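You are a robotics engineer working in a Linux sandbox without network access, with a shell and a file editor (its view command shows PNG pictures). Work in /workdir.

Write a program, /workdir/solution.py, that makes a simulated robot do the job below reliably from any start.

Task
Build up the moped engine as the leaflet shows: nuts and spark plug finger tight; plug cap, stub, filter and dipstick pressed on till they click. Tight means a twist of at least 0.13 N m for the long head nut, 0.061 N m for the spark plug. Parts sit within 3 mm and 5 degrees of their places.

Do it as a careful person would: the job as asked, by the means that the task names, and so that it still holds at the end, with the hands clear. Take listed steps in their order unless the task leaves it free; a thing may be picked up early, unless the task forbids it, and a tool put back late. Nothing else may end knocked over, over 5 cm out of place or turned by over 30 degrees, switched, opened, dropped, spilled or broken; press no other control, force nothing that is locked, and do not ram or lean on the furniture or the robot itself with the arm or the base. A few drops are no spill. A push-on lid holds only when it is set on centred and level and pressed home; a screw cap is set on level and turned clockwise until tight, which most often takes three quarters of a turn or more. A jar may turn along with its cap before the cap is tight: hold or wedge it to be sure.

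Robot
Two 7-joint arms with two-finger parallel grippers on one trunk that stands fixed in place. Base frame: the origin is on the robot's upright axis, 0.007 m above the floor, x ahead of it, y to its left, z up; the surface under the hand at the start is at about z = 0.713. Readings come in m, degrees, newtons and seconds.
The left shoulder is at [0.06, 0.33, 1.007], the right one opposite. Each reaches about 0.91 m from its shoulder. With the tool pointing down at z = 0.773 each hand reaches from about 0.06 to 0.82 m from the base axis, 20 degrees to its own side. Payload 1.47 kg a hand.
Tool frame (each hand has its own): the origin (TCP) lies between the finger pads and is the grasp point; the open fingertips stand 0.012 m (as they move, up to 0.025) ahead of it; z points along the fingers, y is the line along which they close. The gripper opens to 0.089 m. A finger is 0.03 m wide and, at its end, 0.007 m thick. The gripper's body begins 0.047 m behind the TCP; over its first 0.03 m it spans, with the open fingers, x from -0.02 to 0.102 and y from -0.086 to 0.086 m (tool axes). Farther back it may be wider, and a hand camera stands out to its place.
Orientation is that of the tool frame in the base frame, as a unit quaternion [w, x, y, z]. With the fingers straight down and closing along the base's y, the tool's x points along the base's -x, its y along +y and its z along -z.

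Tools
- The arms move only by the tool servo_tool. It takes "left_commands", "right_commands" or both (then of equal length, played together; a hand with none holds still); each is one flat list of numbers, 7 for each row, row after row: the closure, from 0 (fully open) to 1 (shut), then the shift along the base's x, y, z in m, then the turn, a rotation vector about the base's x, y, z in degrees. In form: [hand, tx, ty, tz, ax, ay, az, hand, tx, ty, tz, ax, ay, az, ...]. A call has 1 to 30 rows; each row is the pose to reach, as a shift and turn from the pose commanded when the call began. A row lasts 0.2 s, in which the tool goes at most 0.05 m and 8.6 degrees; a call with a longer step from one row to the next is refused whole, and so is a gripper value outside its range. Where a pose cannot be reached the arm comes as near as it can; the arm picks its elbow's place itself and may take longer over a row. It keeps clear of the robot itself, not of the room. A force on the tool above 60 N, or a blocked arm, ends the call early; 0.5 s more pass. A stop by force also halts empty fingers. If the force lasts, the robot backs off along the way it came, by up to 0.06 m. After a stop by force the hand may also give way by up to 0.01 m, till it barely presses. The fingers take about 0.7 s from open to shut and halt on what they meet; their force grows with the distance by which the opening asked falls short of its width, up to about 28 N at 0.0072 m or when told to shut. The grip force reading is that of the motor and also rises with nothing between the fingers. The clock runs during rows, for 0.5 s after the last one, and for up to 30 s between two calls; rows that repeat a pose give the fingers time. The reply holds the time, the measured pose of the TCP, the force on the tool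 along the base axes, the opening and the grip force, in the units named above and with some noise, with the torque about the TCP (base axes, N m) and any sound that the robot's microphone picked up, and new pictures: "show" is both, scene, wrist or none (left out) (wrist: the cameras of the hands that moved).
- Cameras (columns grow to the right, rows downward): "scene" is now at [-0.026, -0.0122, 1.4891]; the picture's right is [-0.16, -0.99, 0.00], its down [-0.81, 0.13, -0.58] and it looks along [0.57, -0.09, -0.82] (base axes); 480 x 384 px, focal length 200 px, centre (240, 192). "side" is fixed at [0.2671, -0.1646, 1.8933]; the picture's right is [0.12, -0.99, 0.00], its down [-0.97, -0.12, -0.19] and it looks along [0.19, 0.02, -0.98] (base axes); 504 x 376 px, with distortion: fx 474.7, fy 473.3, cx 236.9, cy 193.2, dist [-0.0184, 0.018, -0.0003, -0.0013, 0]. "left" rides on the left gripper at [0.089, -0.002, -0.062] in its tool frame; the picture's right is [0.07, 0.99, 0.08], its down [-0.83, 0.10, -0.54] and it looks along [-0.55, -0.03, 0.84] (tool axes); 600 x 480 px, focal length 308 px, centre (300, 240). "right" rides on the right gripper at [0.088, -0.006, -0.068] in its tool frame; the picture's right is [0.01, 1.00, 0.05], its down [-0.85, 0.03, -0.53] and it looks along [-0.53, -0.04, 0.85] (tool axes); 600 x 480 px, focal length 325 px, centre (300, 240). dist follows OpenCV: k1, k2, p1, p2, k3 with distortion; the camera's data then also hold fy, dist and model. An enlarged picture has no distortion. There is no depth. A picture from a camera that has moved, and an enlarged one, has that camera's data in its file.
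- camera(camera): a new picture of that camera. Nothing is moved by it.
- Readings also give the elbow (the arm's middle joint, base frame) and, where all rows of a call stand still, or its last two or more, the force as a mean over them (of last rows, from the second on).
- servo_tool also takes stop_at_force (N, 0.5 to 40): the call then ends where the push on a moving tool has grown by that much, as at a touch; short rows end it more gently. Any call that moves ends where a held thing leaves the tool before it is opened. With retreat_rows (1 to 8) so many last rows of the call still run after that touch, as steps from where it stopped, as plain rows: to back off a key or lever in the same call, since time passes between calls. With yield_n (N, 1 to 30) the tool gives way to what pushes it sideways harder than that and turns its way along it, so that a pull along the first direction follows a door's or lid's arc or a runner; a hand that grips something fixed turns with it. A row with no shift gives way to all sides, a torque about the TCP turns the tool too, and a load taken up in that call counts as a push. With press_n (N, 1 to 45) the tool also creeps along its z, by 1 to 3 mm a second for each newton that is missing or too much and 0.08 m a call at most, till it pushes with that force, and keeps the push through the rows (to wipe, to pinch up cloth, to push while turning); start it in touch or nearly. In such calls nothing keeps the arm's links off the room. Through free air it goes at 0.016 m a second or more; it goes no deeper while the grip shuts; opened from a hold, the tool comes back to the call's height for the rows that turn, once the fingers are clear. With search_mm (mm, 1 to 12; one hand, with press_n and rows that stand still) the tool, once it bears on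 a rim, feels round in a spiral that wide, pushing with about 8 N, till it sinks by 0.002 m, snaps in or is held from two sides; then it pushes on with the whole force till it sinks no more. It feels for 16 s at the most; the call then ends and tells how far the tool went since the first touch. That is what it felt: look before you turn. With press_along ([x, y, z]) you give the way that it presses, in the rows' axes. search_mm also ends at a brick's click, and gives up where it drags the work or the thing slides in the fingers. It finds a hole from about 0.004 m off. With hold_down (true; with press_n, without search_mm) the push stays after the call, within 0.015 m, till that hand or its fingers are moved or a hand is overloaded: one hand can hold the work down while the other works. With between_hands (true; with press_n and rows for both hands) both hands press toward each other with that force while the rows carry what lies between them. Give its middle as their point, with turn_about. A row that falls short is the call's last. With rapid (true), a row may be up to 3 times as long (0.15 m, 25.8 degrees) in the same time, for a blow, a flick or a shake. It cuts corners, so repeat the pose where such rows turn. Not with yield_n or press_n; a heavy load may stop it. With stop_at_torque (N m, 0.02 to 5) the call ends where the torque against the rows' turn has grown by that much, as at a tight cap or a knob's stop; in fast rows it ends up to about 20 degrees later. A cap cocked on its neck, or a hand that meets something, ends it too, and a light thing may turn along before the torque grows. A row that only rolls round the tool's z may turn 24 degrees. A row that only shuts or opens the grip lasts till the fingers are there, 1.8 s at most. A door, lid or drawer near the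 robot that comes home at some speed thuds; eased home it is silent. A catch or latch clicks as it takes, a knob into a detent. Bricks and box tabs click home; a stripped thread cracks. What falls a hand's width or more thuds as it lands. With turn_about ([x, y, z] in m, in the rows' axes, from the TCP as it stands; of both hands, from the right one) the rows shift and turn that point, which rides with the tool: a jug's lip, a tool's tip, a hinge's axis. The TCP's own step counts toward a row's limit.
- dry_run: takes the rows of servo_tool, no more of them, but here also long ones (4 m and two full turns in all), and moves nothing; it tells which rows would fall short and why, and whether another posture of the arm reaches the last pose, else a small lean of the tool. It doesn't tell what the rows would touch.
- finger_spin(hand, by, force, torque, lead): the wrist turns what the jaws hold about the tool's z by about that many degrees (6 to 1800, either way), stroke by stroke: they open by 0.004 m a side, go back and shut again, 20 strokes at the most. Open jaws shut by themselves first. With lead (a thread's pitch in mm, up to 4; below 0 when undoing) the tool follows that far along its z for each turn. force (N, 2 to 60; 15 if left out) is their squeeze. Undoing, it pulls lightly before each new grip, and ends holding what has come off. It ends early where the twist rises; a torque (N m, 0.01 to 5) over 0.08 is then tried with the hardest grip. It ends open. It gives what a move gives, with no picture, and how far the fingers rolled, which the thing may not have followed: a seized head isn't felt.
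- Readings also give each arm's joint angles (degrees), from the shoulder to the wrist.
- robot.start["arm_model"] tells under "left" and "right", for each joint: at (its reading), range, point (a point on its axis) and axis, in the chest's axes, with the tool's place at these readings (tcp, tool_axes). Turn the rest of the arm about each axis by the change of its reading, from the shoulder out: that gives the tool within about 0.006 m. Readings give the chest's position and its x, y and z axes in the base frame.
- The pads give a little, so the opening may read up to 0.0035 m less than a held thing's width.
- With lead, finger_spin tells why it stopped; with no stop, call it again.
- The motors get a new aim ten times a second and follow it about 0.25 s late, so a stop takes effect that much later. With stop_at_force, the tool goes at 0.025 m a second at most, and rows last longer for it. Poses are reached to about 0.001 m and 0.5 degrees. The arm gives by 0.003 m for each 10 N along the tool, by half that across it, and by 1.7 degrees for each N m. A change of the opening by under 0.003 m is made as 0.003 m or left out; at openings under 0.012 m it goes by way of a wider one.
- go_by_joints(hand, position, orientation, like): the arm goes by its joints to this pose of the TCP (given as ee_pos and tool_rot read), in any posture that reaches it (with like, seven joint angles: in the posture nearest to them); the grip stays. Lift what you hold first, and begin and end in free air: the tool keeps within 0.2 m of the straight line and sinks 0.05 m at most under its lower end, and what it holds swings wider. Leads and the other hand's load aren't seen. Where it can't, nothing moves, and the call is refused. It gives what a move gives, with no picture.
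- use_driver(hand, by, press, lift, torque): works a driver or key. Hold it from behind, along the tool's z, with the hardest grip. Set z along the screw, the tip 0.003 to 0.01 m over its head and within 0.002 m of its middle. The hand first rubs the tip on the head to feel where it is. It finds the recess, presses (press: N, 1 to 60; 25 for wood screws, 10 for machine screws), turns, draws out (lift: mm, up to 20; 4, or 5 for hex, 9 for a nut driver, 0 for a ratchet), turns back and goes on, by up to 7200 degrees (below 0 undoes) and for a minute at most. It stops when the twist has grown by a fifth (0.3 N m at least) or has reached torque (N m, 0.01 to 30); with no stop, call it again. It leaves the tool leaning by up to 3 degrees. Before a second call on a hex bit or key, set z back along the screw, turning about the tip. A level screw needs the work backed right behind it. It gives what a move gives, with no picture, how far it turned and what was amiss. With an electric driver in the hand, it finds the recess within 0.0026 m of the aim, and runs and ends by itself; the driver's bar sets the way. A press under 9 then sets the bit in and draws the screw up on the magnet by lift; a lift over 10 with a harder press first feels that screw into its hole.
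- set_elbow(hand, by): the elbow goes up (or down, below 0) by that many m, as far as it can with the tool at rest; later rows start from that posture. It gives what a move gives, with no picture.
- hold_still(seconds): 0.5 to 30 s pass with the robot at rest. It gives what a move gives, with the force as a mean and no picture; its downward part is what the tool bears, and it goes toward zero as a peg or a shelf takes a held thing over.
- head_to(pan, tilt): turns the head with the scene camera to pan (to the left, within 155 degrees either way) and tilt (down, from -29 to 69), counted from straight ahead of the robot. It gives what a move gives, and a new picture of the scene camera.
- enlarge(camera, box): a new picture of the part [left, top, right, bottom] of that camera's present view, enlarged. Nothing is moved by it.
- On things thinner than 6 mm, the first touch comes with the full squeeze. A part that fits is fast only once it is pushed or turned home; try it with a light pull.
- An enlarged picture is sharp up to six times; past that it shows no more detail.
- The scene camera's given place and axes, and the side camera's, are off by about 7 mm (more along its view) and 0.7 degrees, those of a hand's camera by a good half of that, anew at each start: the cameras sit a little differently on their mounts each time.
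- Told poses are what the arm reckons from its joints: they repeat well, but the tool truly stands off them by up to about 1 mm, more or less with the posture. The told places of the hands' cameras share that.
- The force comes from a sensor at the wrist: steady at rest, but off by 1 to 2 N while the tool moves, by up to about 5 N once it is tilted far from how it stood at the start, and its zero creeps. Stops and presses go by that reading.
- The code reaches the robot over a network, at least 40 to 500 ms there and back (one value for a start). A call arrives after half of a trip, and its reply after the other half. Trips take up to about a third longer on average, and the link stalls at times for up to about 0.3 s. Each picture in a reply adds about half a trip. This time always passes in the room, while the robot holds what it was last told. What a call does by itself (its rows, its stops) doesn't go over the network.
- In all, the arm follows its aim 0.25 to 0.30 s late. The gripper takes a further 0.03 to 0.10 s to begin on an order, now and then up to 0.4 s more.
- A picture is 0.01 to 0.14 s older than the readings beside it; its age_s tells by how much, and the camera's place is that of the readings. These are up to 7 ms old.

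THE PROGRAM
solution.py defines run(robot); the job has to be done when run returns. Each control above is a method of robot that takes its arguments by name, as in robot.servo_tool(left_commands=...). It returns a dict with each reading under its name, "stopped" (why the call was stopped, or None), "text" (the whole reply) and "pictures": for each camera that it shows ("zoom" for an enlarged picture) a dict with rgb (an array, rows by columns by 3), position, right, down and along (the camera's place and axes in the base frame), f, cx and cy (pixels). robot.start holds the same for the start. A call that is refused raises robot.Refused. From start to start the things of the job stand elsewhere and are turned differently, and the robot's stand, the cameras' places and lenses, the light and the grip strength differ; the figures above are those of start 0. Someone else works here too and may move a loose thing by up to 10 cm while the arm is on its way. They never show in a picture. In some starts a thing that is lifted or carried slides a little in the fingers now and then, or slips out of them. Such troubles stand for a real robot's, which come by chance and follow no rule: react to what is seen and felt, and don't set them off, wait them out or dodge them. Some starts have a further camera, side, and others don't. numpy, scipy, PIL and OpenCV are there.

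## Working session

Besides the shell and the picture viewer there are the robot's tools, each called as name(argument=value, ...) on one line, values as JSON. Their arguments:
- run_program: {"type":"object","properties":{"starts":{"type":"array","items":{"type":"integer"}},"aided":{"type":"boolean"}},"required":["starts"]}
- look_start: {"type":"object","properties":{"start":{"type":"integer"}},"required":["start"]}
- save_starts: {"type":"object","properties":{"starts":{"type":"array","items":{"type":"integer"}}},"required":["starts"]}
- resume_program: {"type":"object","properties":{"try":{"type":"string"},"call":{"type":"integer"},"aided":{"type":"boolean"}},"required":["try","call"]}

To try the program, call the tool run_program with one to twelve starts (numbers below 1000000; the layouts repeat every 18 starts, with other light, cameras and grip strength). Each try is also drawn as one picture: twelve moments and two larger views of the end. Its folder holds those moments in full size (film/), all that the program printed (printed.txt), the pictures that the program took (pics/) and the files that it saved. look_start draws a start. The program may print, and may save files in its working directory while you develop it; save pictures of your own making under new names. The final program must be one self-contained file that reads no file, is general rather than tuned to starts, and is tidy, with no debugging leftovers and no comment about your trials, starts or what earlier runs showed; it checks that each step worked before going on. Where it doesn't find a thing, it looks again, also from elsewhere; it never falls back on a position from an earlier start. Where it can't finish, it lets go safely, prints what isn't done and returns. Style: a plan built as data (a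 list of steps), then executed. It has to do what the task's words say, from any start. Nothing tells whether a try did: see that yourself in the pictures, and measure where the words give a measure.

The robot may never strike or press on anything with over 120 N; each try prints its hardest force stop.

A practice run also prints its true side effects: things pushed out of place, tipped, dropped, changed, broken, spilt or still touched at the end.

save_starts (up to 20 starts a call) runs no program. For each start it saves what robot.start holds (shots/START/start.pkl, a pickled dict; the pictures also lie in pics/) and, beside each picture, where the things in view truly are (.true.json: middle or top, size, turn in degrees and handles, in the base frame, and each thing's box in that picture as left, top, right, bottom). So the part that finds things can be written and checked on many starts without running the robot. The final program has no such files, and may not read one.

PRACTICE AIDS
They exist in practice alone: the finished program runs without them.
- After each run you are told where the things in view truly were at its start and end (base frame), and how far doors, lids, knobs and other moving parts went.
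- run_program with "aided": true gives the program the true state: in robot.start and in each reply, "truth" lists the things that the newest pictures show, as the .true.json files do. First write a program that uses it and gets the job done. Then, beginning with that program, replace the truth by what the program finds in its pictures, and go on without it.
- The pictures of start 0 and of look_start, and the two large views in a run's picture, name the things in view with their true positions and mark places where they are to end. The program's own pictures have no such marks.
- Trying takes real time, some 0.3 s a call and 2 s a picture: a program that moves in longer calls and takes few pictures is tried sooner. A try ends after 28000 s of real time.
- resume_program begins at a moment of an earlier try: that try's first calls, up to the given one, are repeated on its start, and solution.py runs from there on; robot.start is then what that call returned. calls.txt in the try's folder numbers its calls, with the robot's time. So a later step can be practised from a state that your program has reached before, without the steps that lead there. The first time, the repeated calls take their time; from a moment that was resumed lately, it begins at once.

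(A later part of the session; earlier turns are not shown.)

```bash
cd /workdir && ls && wc -l src/*.py && cat src/90_job.py
```

```text
data
dev
pics
runs
shots
solution.py
src
start0
tmp
    72 src/10_geometry.py
   121 src/20_shapes.py
   169 src/30_views.py
    97 src/35_fitting.py
   151 src/40_parts.py
   377 src/50_bench.py
   137 src/60_body.py
   306 src/70_arm.py
    43 src/80_plan.py
   658 src/90_job.py
  2131 total
# ---------------------------------------------------------------- doing the job

# The depth of a hold that pinches a gasket up from the table, with the corners of leaning fingers.
PINCH = 0.25


def hand_pose(yaw, lean):
    """Fingers down, then leaning with the camera on the upper side if the lean is positive."""
    return turn(Z, yaw) @ turn(Y, lean) @ DOWN


def grasp_pose(lean, width, depth):
    """The tool pose with the origin amid the pads, whose lowest corner is then that far below it."""
    slope, side = np.tan(np.radians(abs(lean))) + 1e-9, np.copysign(1, lean)
    chord = -depth * slope, min(depth / slope, 2 * HALF_FINGER * np.hypot(1, slope) - depth * slope)
    corner = side * np.mean(chord), 0, -depth
    return shift(corner) @ hand_pose(0, lean) @ shift(side * HALF_FINGER, 0, -fingertip(width))


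def awkwardness(grasp, part, place):
    """Grows as the hand leans, both where it takes the part and where it puts it."""
    return (angle((place @ inv(part.pose) @ grasp)[:3, 2], -Z) ** 2 + angle(grasp[:3, 2], -Z) ** 2 / 2) / 80 ** 2


def pick_way(grasp):
    return [grasp @ shift(-by * Z) for by in (0.06, 0.025, 0.003)] + [raised(grasp, 0.004)]


class Job:
    def __init__(self, robot):
        self.robot, self.bench = robot, Bench()
        self.arms = right, left = [Arm(robot, self.bench, name) for name in ("right", "left")]
        right.other, left.other = left, right
        self.last, self.setbacks, self.rest, self.searched = right, 0, None, []

    def easiest(self, costs):
        """The index of the least cost. After a setback it is a fairly low one, so that the next try differs."""
        costs = costs + min(0.15 * self.setbacks, 0.5) * CHANCE.random(np.shape(costs))
        if not np.isfinite(costs).any():
            raise Trouble("there is no room for a hand")
        return np.unravel_index(costs.argmin(), costs.shape)

    def turn_to(self, arm):
        arm.other.park()
        self.last = arm
        return arm

    def go(self, ways, gap, but=(), extra=0):
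        """Takes a hand, so far open, to the start of the easiest of the ways. Returns its arm and the way's number."""
        which, k = self.easiest([arm.costs(ways, gap, but) + extra for arm in self.arms])
        arm = self.turn_to(self.arms[which])
        arm.travel(*ways[k])
        arm.set_gap(gap)
        return arm, k

    # ---- finding the parts

    def overview(self):
        picture = self.robot.head_to(pan=(0, 10, -10)[self.setbacks % 3], tilt=52)["pictures"]["scene"]
        return View(picture, told_pose(picture))

    def sweep(self, arm):
        """Views of the table from all round that arm's side; after a setback, from somewhat different places."""
        views, scatter = [], CHANCE.normal(0, (0.03, 0.03, 0, 15, 3), np.shape(SURVEY))
        self.turn_to(arm).set_gap(FULL_GAP)
        for x, y, z, yaw, lean in SURVEY + scatter * (self.setbacks > 0):
            options = [[shift(x, arm.side * (y - by), z) @ hand_pose(arm.side * yaw, lean)] for by in (0, 0.07, 0.14)]
            costs = arm.costs(options, FULL_GAP) + (0, 0.1, 0.2)
            if np.isfinite(costs.min()):
                arm.travel(*options[costs.argmin()])
                views.append(arm.look())
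        arm.park()
        return views

    def sweep_all(self):
        return [view for arm in self.arms for view in self.sweep(arm)]

    def feel_engine(self):
        """How much higher than it was seen the crankcase's top is felt to be."""
        spot = apply(self.bench.engine.pose, np.multiply((*BARE_CASE, CASE_TOP), self.bench.size)) + fingertip(0) * Z
        ways = [[shift(spot + by * Z) @ hand_pose(yaw, 0) for by in (0.05, 0.009)] for yaw in range(0, 360, 30)]
        arm, k = self.go(ways, 0)
        arm.move(ways[k][1])
        touched = arm.feel(raised(ways[k][1], -0.018), 3, 0.004)
        error = arm.tool[2, 3] - spot[2]
        print("  felt engine", round(error / MM, 1))  #D
        arm.move(ways[k][0])
        if not touched:
            raise Trouble("the engine is not where it seemed to be")
        return error

    def survey(self):
        """Finds the table, the engine and the kit, and trues up the hand cameras on the way."""
        bench, spots = self.bench, []
        bench.find_table(self.overview())
        bench.keep_above(220)
        for arm in self.arms:
            arm.park()
        overview = self.overview()
        bench.find_table(overview)
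        sweeps = {arm: self.sweep(arm) for arm in self.arms}
        for arm, own in sweeps.items():
            correction, seen = calibrate(own)
            arm.adjust(own, correction)
            spots += list(seen)
        views = sum(sweeps.values(), [])
        bench.find_engine(views, np.array(spots))
        bench.find_leaflet(overview, views)
        bench.keep_above(75)
        bench.lift(self.feel_engine())
        for arm, own in sweeps.items():
            print("  camera off", round(bench.height_error(own) / MM, 1))  #D
            arm.adjust(own, shift(bench.height_error(own) * Z))
            arm.ground = np.median([bench.ground(view) for view in own], 0)
        bench.find_table(overview, views)
        bench.find_kit(views)

    def view_of(self, part):
        """Takes a hand to where its camera sees the part from close by."""
        poses = [shift(part.middle) @ hand_pose(yaw, lean) @ shift(-0.02, 0, -distance)
                 for distance in (0.13, 0.22) for lean in (20, 0, 40) for yaw in range(0, 360, 30)]
        return self.view_from(poses, np.repeat([0, 0.1, 0.1, 0.2, 0.3, 0.3], 12), part)

    def view_from(self, poses, costs, part):
        """A view of the part from the easiest of the tool poses from which nothing hides it."""
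        hidden = np.array([self.bench.hidden_share(part, apply(T, self.last.eye)) for T in poses])
        arm = self.go([[T] for T in poses], 0.06, extra=costs + 3 * hidden)[0]
        return arm.look(part.middle + grid(*[part.shape.radius + 0.01] * 2))

    def inspect(self, part, in_doubt):
        """Looks at a part from close by, from two sides if in doubt, and corrects its pose. Tells how well it fits."""
        bench, kind, views, level = self.bench, part.kind, [self.view_of(part)], part.bottom - self.bench.height
        rests = [resting(part.shape, part.pose, level)]
        fit = bench.recognise(kind, part.middle, views, rests, 8 * MM, bench.fixtures, (3, 3, 0, 0, 0, 8))
        note("locate", part, fit, views)  #D
        if in_doubt or fit.score < 0.55:
            beside = [self.last.tool @ shift(by * Y) for by in (-0.08, 0.08, -0.04, 0.04)]
            views.append(self.view_from(beside, (0, 0, 0.5, 0.5), part))
            levels = np.unique(np.maximum(level + np.arange(-10, 11, 5) * MM, 0))
            rests += [resting(part.shape, turned, z) for turned in attitudes(kind) for z in levels]
            reach = max(15 * MM, part.shape.radius / 2)
            fit = bench.recognise(kind, part.middle, views, rests, reach, bench.fixtures, (3, 3, 2, 4, 4, 8))
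            if 0.2 < fit.score < 0.65:
                fit = ranked([fit, bench.leaning(kind, fit.pose, views)])[0]
            note("again", part, fit, views)  #D
            print("  lies", round(angle(fit.pose[:3, 2], Z), 1), round((Thing(part.shape, fit.pose).bottom - bench.height) / MM, 1))  #D
        part.pose = fit.pose
        if part.tilt < max(2.5, np.degrees(1.2 * MM / part.shape.radius)):
            part.pose = shift(part.middle) @ turn(Z, heading(part.pose[:, 0])) @ shift(-part.shape.middle)
        support = bench.tops([part.middle])[0, 2]
        if -8 * MM < part.bottom - bench.height < 2 * MM:
            part.pose = raised(part.pose, bench.height - part.bottom)
        elif abs(part.bottom - support) < 2 * MM:
            part.pose = raised(part.pose, support - part.bottom)
        return fit.score

    def look_round(self, arm):
        """Whole views from above where the hand is."""
        views, place = [], np.r_[arm.tool[:2, 3], self.bench.height]
        for lean in (35, 10, -5):
            options = [[shift(place) @ hand_pose(yaw, lean) @ shift(-0.3 * Z)] for yaw in range(0, 360, 30)]
            with suppress(Trouble):
                views.append(self.go(options, FULL_GAP)[0].look())
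        return views

    def leads(self, kind):
        """What may be a loose part of that kind: one that is known, then what views from near and far suggest."""
        def promise(fit):
            return fit.score * 0.6 ** sum(norm(fit.pose[:3, 3] - place) < 0.015 for place in self.searched)

        bench = self.bench
        yield from [part for part in bench.all_of(kind) if part not in bench.mounted][:1]
        for look in (lambda: self.look_round(self.last), self.sweep_all):
            views, trusted = look(), bench.fixtures if self.setbacks % 3 == 2 else bench.things()
            fits = bench.find(kind, views, 2, trusted) if views else []
            if self.setbacks > 1:
                fits += bench.find_on_tops(kind, views, trusted)
            print("  leads", [(round(f.score, 2), f.pose[:3, 3].round(3)) for f in fits[:3]])  #D
            for fit in sorted((fit for fit in fits if fit.score > 0.2), key=promise, reverse=True)[:3]:
                self.searched.append(fit.pose[:3, 3])
                bench.parts.append(Thing(bench.shape(kind), fit.pose, kind))
                yield bench.parts[-1]

    def locate(self, kind):
        """A loose part of that kind, just seen from close by."""
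        for part in self.leads(kind):
            try:
                score = self.inspect(part, self.setbacks or self.searched)
                if 0.35 < score < 0.58:
                    score = self.inspect(part, True)
            finally:
                self.bench.parts.remove(part)
            if score > 0.56 - 0.012 * self.setbacks:
                self.bench.confirm(part)
                return part
        raise Trouble(f"no {kind.name} is to be seen")

    # ---- taking and putting

    def seat(self, step):
        return self.bench.engine.pose @ shift(np.multiply(step.seat, self.bench.size))

    def height(self, part, step):
        """How far the part is above its seat, in mm of the nominal size."""
        return (part.pose - self.seat(step))[2, 3] / self.bench.size

    def seat_way(self, step, tool):
        """The way to a tool pose that holds the part in its seat; it begins where the camera sees past the part."""
        size = self.bench.size
        clear, loose = (step.mouth - step.seat[2]) * size, step.loose * size
        away = unit(np.maximum(tool[:3, :3] @ (-0.85, 0, -0.53), (-1, -1, 0)))
        way = [raised(tool, by) for by in (clear + 0.025, clear, (clear + loose) / 2, loose)]
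        return [shift(0.075 * away) @ way[0], *way] if step.hold.width > 50 else way

    def grasps(self, part, hold):
        """Families of tool poses that grip the part where it rests; those of one family hold it alike."""
        size, frame, stands = self.bench.size, np.eye(4), part.tilt < 25
        floor = self.bench.height if stands and not self.setbacks else part.bottom
        if stands:
            frame, families = pose(part.pose[:3, :3]), [range(0, 360, part.kind.period or 15)]
        else:
            families = heading(part.pose[:, 2 if part.tilt < 150 else 0]) + np.array([[0], [180]])
        least, most = hold.lean if hold.depth == PINCH else 0, hold.lean if stands else 90
        leans = [lean for lean in (0, 10, 20, 30, 42, 54, -10, -20, -30) if least <= abs(lean) <= most]
        for z, lean in itertools.product(hold.heights, leans):
            point = apply(part.pose, z * size * Z)
            point[2] = max(point[2], part.top - JAW_DEPTH)
            depth = hold.depth * size if part.is_flat else min(hold.depth * size, point[2] - floor - 0.5 * MM)
            grasps = [shift(x * size * X) @ grasp_pose(lean, hold.width * size, depth) for x in hold.offsets]
            if not stands and lean > 25 and point[2] > floor + 13 * MM:
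                grasps.append(hand_pose(0, lean) @ shift((4 * MM - fingertip(hold.width * size)) * Z))
            for yaws, grasp in itertools.product(families, grasps):
                yield [shift(point) @ frame @ turn(Z, yaw + hold.skew) @ grasp for yaw in yaws]

    def choose(self, part, hold, places, way, lean_cost):
        """The easiest way to take the part to one of the places: its cost, the arm, the grasp and the place."""
        width, families = hold.width * self.bench.size, np.array(list(self.grasps(part, hold)))
        grasps, options = families.reshape(-1, 4, 4), [(np.finfo(float).max, None, None, None)]
        for arm in self.arms:
            picks = arm.costs([pick_way(grasp) for grasp in grasps], width + OPENING, [part])
            picks[self.bench.crowding(carried(grasps, arm.hand(width)), [part]).max(1) > 1.35] = np.inf
            picks[[(part.distance(hand[:, :3]) < hand[:, 3] - 2 * MM).any()
                   for hand in carried(grasps, arm.hand(width + OPENING))]] = np.inf
            for family, pick in zip(families, picks.reshape(len(families), -1)):
                if np.isfinite(pick.min()):
                    grasp = family[self.easiest(pick)[0]]
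                    put = arm.costs([way(tool) for tool in places @ inv(part.pose) @ grasp], width + OPENING, [part])
                    cost = lean_cost * awkwardness(grasp, part, places[0]) + pick.min() + put.min()
                    options.append((cost, arm, grasp, places[put.argmin()]))
        return options[self.easiest([option[0] for option in options])[0]]

    def shut_on(self, arm, part, grasp, hold):
        """Takes the fingers the last bit down, feeling for the ground if they end close to it, and shuts them."""
        width = hold.width * self.bench.size
        reach = (fingertip(width + OPENING) - fingertip(width)) * grasp[2, 2]
        is_low = -0.5 * MM < Thing(finger_shape(width), grasp).bottom - part.bottom < MM or hold.depth == PINCH
        if arm.feel(raised(grasp, -reach - 3 * MM if is_low else 0), 3, 0.008):
            if hold.depth == PINCH:
                return arm.pinch(width - SQUEEZE)
            arm.move(raised(arm.tool, reach + 0.5 * MM))
        arm.set_gap(0 if hold.skew else width - SQUEEZE)

    def sight_part(self, arm, part):
        """Corrects the pose of the part that the hand is over, unless something hides it. Returns the correction."""
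        view, screens = arm.look(part.middle + grid(*[part.shape.radius + 0.005] * 2)), self.bench.fixtures
        fit = search(part.shape, [part.pose], grid(4 * MM, 0.5 * MM), [view], 0.5 * MM, screens, 200)[0]
        fit = refine(part.shape, fit.pose, [view], (2, 2, 0.2, 0, 0, 5), 1.5 * MM, screens)
< truncated lines 290-391 >
...tilts = sorted({side * tilt for tilt, _ in part.kind.rests for side in (1, -1)}, key=abs)
            rests = [turn(Y, tilt) for tilt in tilts]
            if part.is_squat and part.tilt < 110:
                rests.insert(1, turn(np.cross(part.pose[:3, 2], Z), part.tilt - 45) @ part.pose)
        choices = [self.handy_places(part, step, seats) if angle(rest[2, :3], part.pose[2, :3]) < 8
                   else self.bench.free_places(part, rest)[:36] for rest in rests]
        for places, hold in itertools.product(choices, (step.hold, *self.makeshift_holds(part, step.hold))):
            cost, arm, grasp, _ = self.choose(part, hold, places, pick_way, 0.6)
            if arm:
                print("  aside", round(angle(places[0][:3, 2], Z)), hold.skew, round(cost, 2), arm.name, round(angle(grasp[:3, 2], -Z)))  #D
                self.pick(arm, part, grasp, hold)
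                return self.put_down(arm, places)
        if part.bottom > self.bench.height + 8 * MM:
            raise Trouble(f"there is no room to grip the {part.kind.name}")
        self.drag(part)

    def drag(self, part):
        """Drags a part out of a tight spot, with the shut fingers on its top."""
        for arm in self.arms:
            arm.set_gap(0)
        over = part.top - self.bench.height + 4 * MM
        options = list(itertools.product(zip(*self.bench.lanes(part)), range(0, 360, 30), (0, -25, 25)))
        ways = [raised(lane @ turn(Z, yaw) @ grasp_pose(lean, 0, 0.1 * MM), over) for (lane, _), yaw, lean in options]
        arm, k = self.go([[raised(way[0], 0.05), *way] for way in ways], 0, [part],
                         [cost + abs(lean) / 50 for (_, cost), _, lean in options])
        pull = ways[k][1] @ inv(ways[k][0])
        print("  drag", options[k][1:], (pull[:2, 3] / MM).round())  #D
        arm.feel(raised(ways[k][0], -over - 2 * MM), speed=0.012)
        arm.check(arm.straight(pull @ arm.aim, 0.03, press_n=5, press_along=[0, 0, -1]))
        part.pose = pull @ part.pose
        arm.move(raised(arm.tool, 0.05))

    def insert(self, arm, step, turned):
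        """Brings the held part over its seat, feels it onto what guides it, slides it down and lets go."""
        bench, part = self.bench, arm.held
        clear, bench.clicked = step.mouth - step.seat[2], False

        def tool(height=0):
            return raised(self.seat(step) @ turned @ inv(arm.grip), height * bench.size)

        def report(tag):  #D
            print("  " + tag, ((part.pose - self.seat(step))[:3, 3] / bench.size).round(1))  #D
        def lower():
            heights = np.arange(step.loose, -4, -0.5)
            hand = np.r_[arm.hand(arm.gap), arm.hand(arm.gap + OPENING)]
            free = bench.crowding(carried(np.array([tool(h) for h in heights]), hand), [part]).max(1) < 0.85
            lowest = heights[max(np.cumprod(free).sum() - 1, 0)]
            arm.move(tool(clear + 20))
            touched = arm.feel(tool(clear + 3)) or arm.feel(tool(lowest), speed=0.012)
            touched = touched or self.height(part, step) > lowest + 1
            report(f"low {lowest} felt")  #D
            if self.measure_grip(arm) and self.height(part, step) > clear - 15:
                return False
            if touched and clear - 4 < self.height(part, step) < clear + 3.5:
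                arm.bear_down(8, 2, search_mm=3)
                report("searched")  #D
            elif touched and step.loose < self.height(part, step) < clear:
                arm.bear_down(step.hold.push, 10, yield_n=2)
                report("pushed")  #D
            astray = norm((part.pose - self.seat(step))[:2, 3])
            return self.height(part, step) < clear - 3 and astray < 4 * MM

        arm.travel(*self.seat_way(step, tool()))
        for attempt in range(4):
            self.measure_grip(arm)
            bench.sight_engine(arm.look(apply(self.seat(step), grid(0.05, 0.05) + clear * bench.size * Z)), arm.name)
            with suppress(Slipped):
                if not lower():
                    arm.move(raised(arm.tool, (clear + 20 - self.height(part, step)) * bench.size))
                    arm.move(self.seat_way(step, tool())[0])
                    continue
            arm.release()
            part.pose = arm.tool @ arm.grip
            arm.move(raised(arm.tool, (clear + 30 - self.height(part, step)) * bench.size))
            return
        raise Trouble(f"the {part.kind.name} does not go on")

    def bring(self, step):
        """Finds the part and leaves it on what guides it to its seat."""
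        turns = np.array([turn(Z, by) for by in range(0, 360, 180 if step.kind.period == 180 else 15)])
        seats = self.seat(step) @ turns
        for tolerable in (0.6 if step.hold.width < 50 and self.setbacks % 3 == 2 else 1.3, 2, 3, 3, 3):
            part = self.locate(step.kind)
            for hold in self.holds(part, step.hold):
                cost, arm, grasp, seat = self.choose(part, hold, seats, lambda tool: self.seat_way(step, tool), 1.5)
                print("  plan", hold.skew, arm and (round(cost, 2), arm.name, round(angle(grasp[:3, 2], -Z)), round(angle(grasp[:3, 2], -part.pose[:3, 2])), (apply(inv(part.pose) @ grasp, 0.015 * Z) / MM).round()))  #D
                if cost < tolerable and not (is_casting(part.kind) and part.tilt > 25):
                    self.pick(arm, part, grasp, hold)
                    self.insert(arm, step, inv(self.seat(step)) @ seat)
                    return part
            if part.is_flat:
                self.drag(part)
            else:
                self.set_aside(part, step, seats)
        raise Trouble(f"the {step.kind.name} cannot be taken to its seat")

    # ---- fastening

    def find_on_seat(self, arm, part, step):
        """Sees where on the way down to its seat the part is."""
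        bench = self.bench
        view = arm.look(apply(self.seat(step), part.shape.middle + grid(0.05, 0.05) + step.loose / 3 * bench.size * Z))
        bench.sight_engine(view, arm.name)
        seat, screens = self.seat(step), bench.fixtures
        poses = [seat @ roll for roll in rolls(part.kind)]
        heights = np.arange(-4, step.mouth - step.seat[2], 0.5)[:, None, None] * bench.size * Z
        offsets = heights + grid(1.2 * MM, 0.4 * MM, [unit(np.cross(seat[:3, 3] - view.eye, Z))])
        fit = search(part.shape, poses, offsets.reshape(-1, 3), [view], 0.6 * MM, screens, 200)[0]
        fit = refine(part.shape, fit.pose, [view], (0.1, 0.1, 2, 0.5, 0.5, 3), 1.5 * MM, screens)
        if part.kind is WASHER:
            fit = bench.by_colour(part.kind, fit, [view], screens)
        note("after", Thing(part.shape, seat, part.kind), fit, [view], screens=screens)  #D
        if fit.score < 0.27:
            raise Trouble(f"the {part.kind.name} is not on its seat")
        part.pose = fit.pose

    def come_over(self, part, step, height, gap, leans=(0, 15, -15, 30), depth=0.1):
        """Takes a hand over the part. Returns its arm, and the pose with the fingertips that deep past that height."""
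        size, options = self.bench.size, list(itertools.product(range(0, 360, 30), leans, (0.035, 0.012)))
        clear = max(step.mouth - step.seat[2], part.shape.corners[:, 2].max() / size) * size - height * size

        def tool(yaw, lean, by=0):
            tips = raised(self.seat(step), (self.height(part, step) + height) * size + by)
            return tips @ turn(Z, yaw) @ grasp_pose(lean, gap, depth * size)

        ways = [[tool(yaw, lean, by) for by in (clear + room, 0.004)] for yaw, lean, room in options]
        arm, k = self.go(ways, gap, [part], [abs(lean) / 20 - 20 * room for _, lean, room in options])
        self.find_on_seat(arm, part, step)
        return arm, tool(*options[k][:2])

    def slide(self, part, step):
        """Pushes a gasket down the studs with the edges of both fingers, which are level if there is room."""
        size, gaps = self.bench.size, np.tile(step.fasten.gaps, 4) * self.bench.size

        def way(k):
            lean, past_middle = (90, 14 * MM) if k < 4 else (78, 2 * MM)
            down = (self.seat(step) @ shift(1.5 * size * Z) @ hand_pose(90 * k, lean)
                    @ shift(HALF_FINGER, 0, past_middle - fingertip(gaps[k])))
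            return [raised(down, 0.055) @ shift(-0.06 * Z), *(raised(down, by) for by in (0.055, 0.025, 0.002))]

        arm, k = self.go([way(k) for k in range(8)], 0.066, [part], np.repeat([0, 1], 4))
        self.bench.sight_engine(arm.look(), arm.name)
        home = not arm.feel(way(k)[1])
        if home:
            self.bench.sight_engine(arm.look(), arm.name)
            arm.set_gap(gaps[k])
            home = arm.shove(raised(way(k)[-1], -0.002))
            arm.feel(raised(arm.tool, 0.008), 20)
            arm.set_gap(0.066)
            arm.move(way(k)[1])
        arm.move(way(k)[0])
        if not home:
            raise Trouble(f"the {part.kind.name} sticks")

    def push(self, part, step):
        arm, tool = self.come_over(part, step, step.fasten.height, step.fasten.gap * self.bench.size)
        above = arm.tool
        home = arm.shove(raised(tool, -self.height(part, step) * self.bench.size))
        arm.move(above)
        if not home:
            raise Trouble(f"the {part.kind.name} sticks")

    def screw(self, part, step):
        gap = step.hold.width * self.bench.size + OPENING
        arm, tool = self.come_over(part, step, step.fasten.height, gap, leans=[0])
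        above = arm.tool
        arm.move(raised(tool, 0.025))
        stopped = "in the way" if arm.feel(tool) else ""
        for _ in range(4):
            stopped = stopped or arm.call("finger_spin", hand=arm.name, by=1800, lead=step.fasten.pitch,
                                          torque=step.fasten.torque)
        print("  spun", ((arm.tool - tool)[:3, 3] / MM).round(1))  #D
        arm.set_gap(gap)
        arm.move(raised(arm.tool, (above - arm.tool)[2, 3]))
        if "torque asked for" not in stopped:
            raise Trouble(f"the {part.kind.name} is not tight")

    def press(self, part, step):
        """Presses a part home. If it makes no click, it is tried with a pull and then pressed once more."""
        if not self.clicks_home(part, step, FULL_PUSH):
            fast = self.holds_fast(part, step)
            if not self.clicks_home(part, step, FULL_PUSH + 8) and not fast:
                raise Trouble(f"the {part.kind.name} has not clicked")

    def clicks_home(self, part, step, most):
        """Pushes on a part's top, with up to that force, and tells whether it has been heard to click."""
        arm, tool = self.come_over(part, step, step.fasten.height, 0)
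        above = arm.tool
        arm.move(raised(tool, 8 * MM))
        arm.feel(raised(tool, -10 * MM), speed=0.008)
        print("  touched", ((arm.tool - tool)[:3, 3] / MM).round(1), round(angle(tool[:3, 2], -Z)))  #D
        arm.push_till_click(most)
        arm.move(raised(arm.tool, (above - arm.tool)[2, 3]))
        return self.bench.clicked

    def holds_fast(self, part, step):
        """Tries a part with a pull, and sets it straight if it comes along."""
        width = step.hold.width * self.bench.size
        arm, tool = self.come_over(part, step, step.hold.heights[0], width + OPENING, depth=step.hold.depth)
        above = arm.tool
        arm.feel(tool)
        arm.set_gap(width - SQUEEZE)
        arm.straight(raised(tool, 6 * MM), 0.005)
        fast = (arm.tool - tool)[2, 3] < 2 * MM
        print("  pulled", fast, ((arm.tool - tool)[:3, 3] / MM).round(1))  #D
        arm.straight(tool, 0.01)
        arm.set_gap(width + OPENING)
        arm.move(above)
        return fast

    def finish(self, part, step):
        """Fastens the part and makes sure that it is home. What will not slide is left for the next part to push."""
        fasten = {Slide: self.slide, Push: self.push, Screw: self.screw, Press: self.press}.get(type(step.fasten))
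        for tries_left in (3, 2, 1, 0):
            left_to_next = fasten == self.slide and not tries_left
            try:
                if fasten and not left_to_next:
                    fasten(part, step)
                elif tries_left < 3:
                    self.view_of(part)
                self.find_on_seat(self.last, part, step)
                tolerance = 4.2 - 0.5 * tries_left if fasten == self.screw else 6
                if abs(self.height(part, step)) > tolerance and not left_to_next:
                    raise Trouble(f"the {part.kind.name} is not home")
                part.pose = shift(self.seat(step)[:3, 3]) @ turn(Z, heading(part.pose[:, 0]))
                return self.bench.mounted.append(part)
            except Trouble as trouble:
                if not tries_left:
                    raise
                self.setback(trouble)

    # ---- the steps

    def setback(self, trouble):
        """Counts a trouble, and takes an empty hand off what it may touch."""
        print(f"Setback: {trouble}.")
        self.setbacks += 1
        arm = self.last
        if not arm.held and self.bench.crowding(carried(arm.tool[None], arm.hand(arm.gap))).max() > 0:
            with suppress(Trouble):
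                arm.set_gap(arm.gap + 4 * MM)
                arm.straight(raised(arm.tool, 0.06), 0.025)

    def let_go(self):
        """Sets down what a hand may hold: on the bare table if it gets there, else on what is below it."""
        for arm in self.arms:
            if arm.held:
                with suppress(Trouble):
                    self.put_down(arm, self.bench.free_places(arm.held, self.rest))
            if arm.held:
                with suppress(Trouble):
                    above = arm.tool
                    arm.feel(raised(above, self.bench.height - arm.held.bottom))
                    arm.release()
                    arm.move(above)

    def fit(self, step):
        """Does a step. As setbacks add up, what was felt is forgotten and what was seen is looked for anew."""
        if self.setbacks % 4 == 0:
            self.bench.unexplored = []
        elif self.setbacks % 4 == 2:
            self.bench.find_kit(self.sweep_all())
        self.finish(self.bring(step), step)

    def persist(self, action, *arguments):
        """Tries an action till it works or has met too many setbacks."""
        self.setbacks, self.searched = 0, []
        while True:
            try:
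                return action(*arguments)
            except Trouble as trouble:
                self.setback(trouble)
                self.let_go()
                if self.setbacks >= 14:
                    raise


def run(robot):
    job, steps = Job(robot), list(PLAN)
    try:
        job.persist(job.survey)
        while steps:
            job.persist(job.fit, steps[0])
            steps.pop(0)
        print("The engine is built up.")
    except Trouble as trouble:
        print(f"Stopped: {trouble}. Not done: {', '.join(step.kind.name for step in steps)}.")
    for arm in (job.last, job.last.other):
        with suppress(Trouble):
            arm.park()
```

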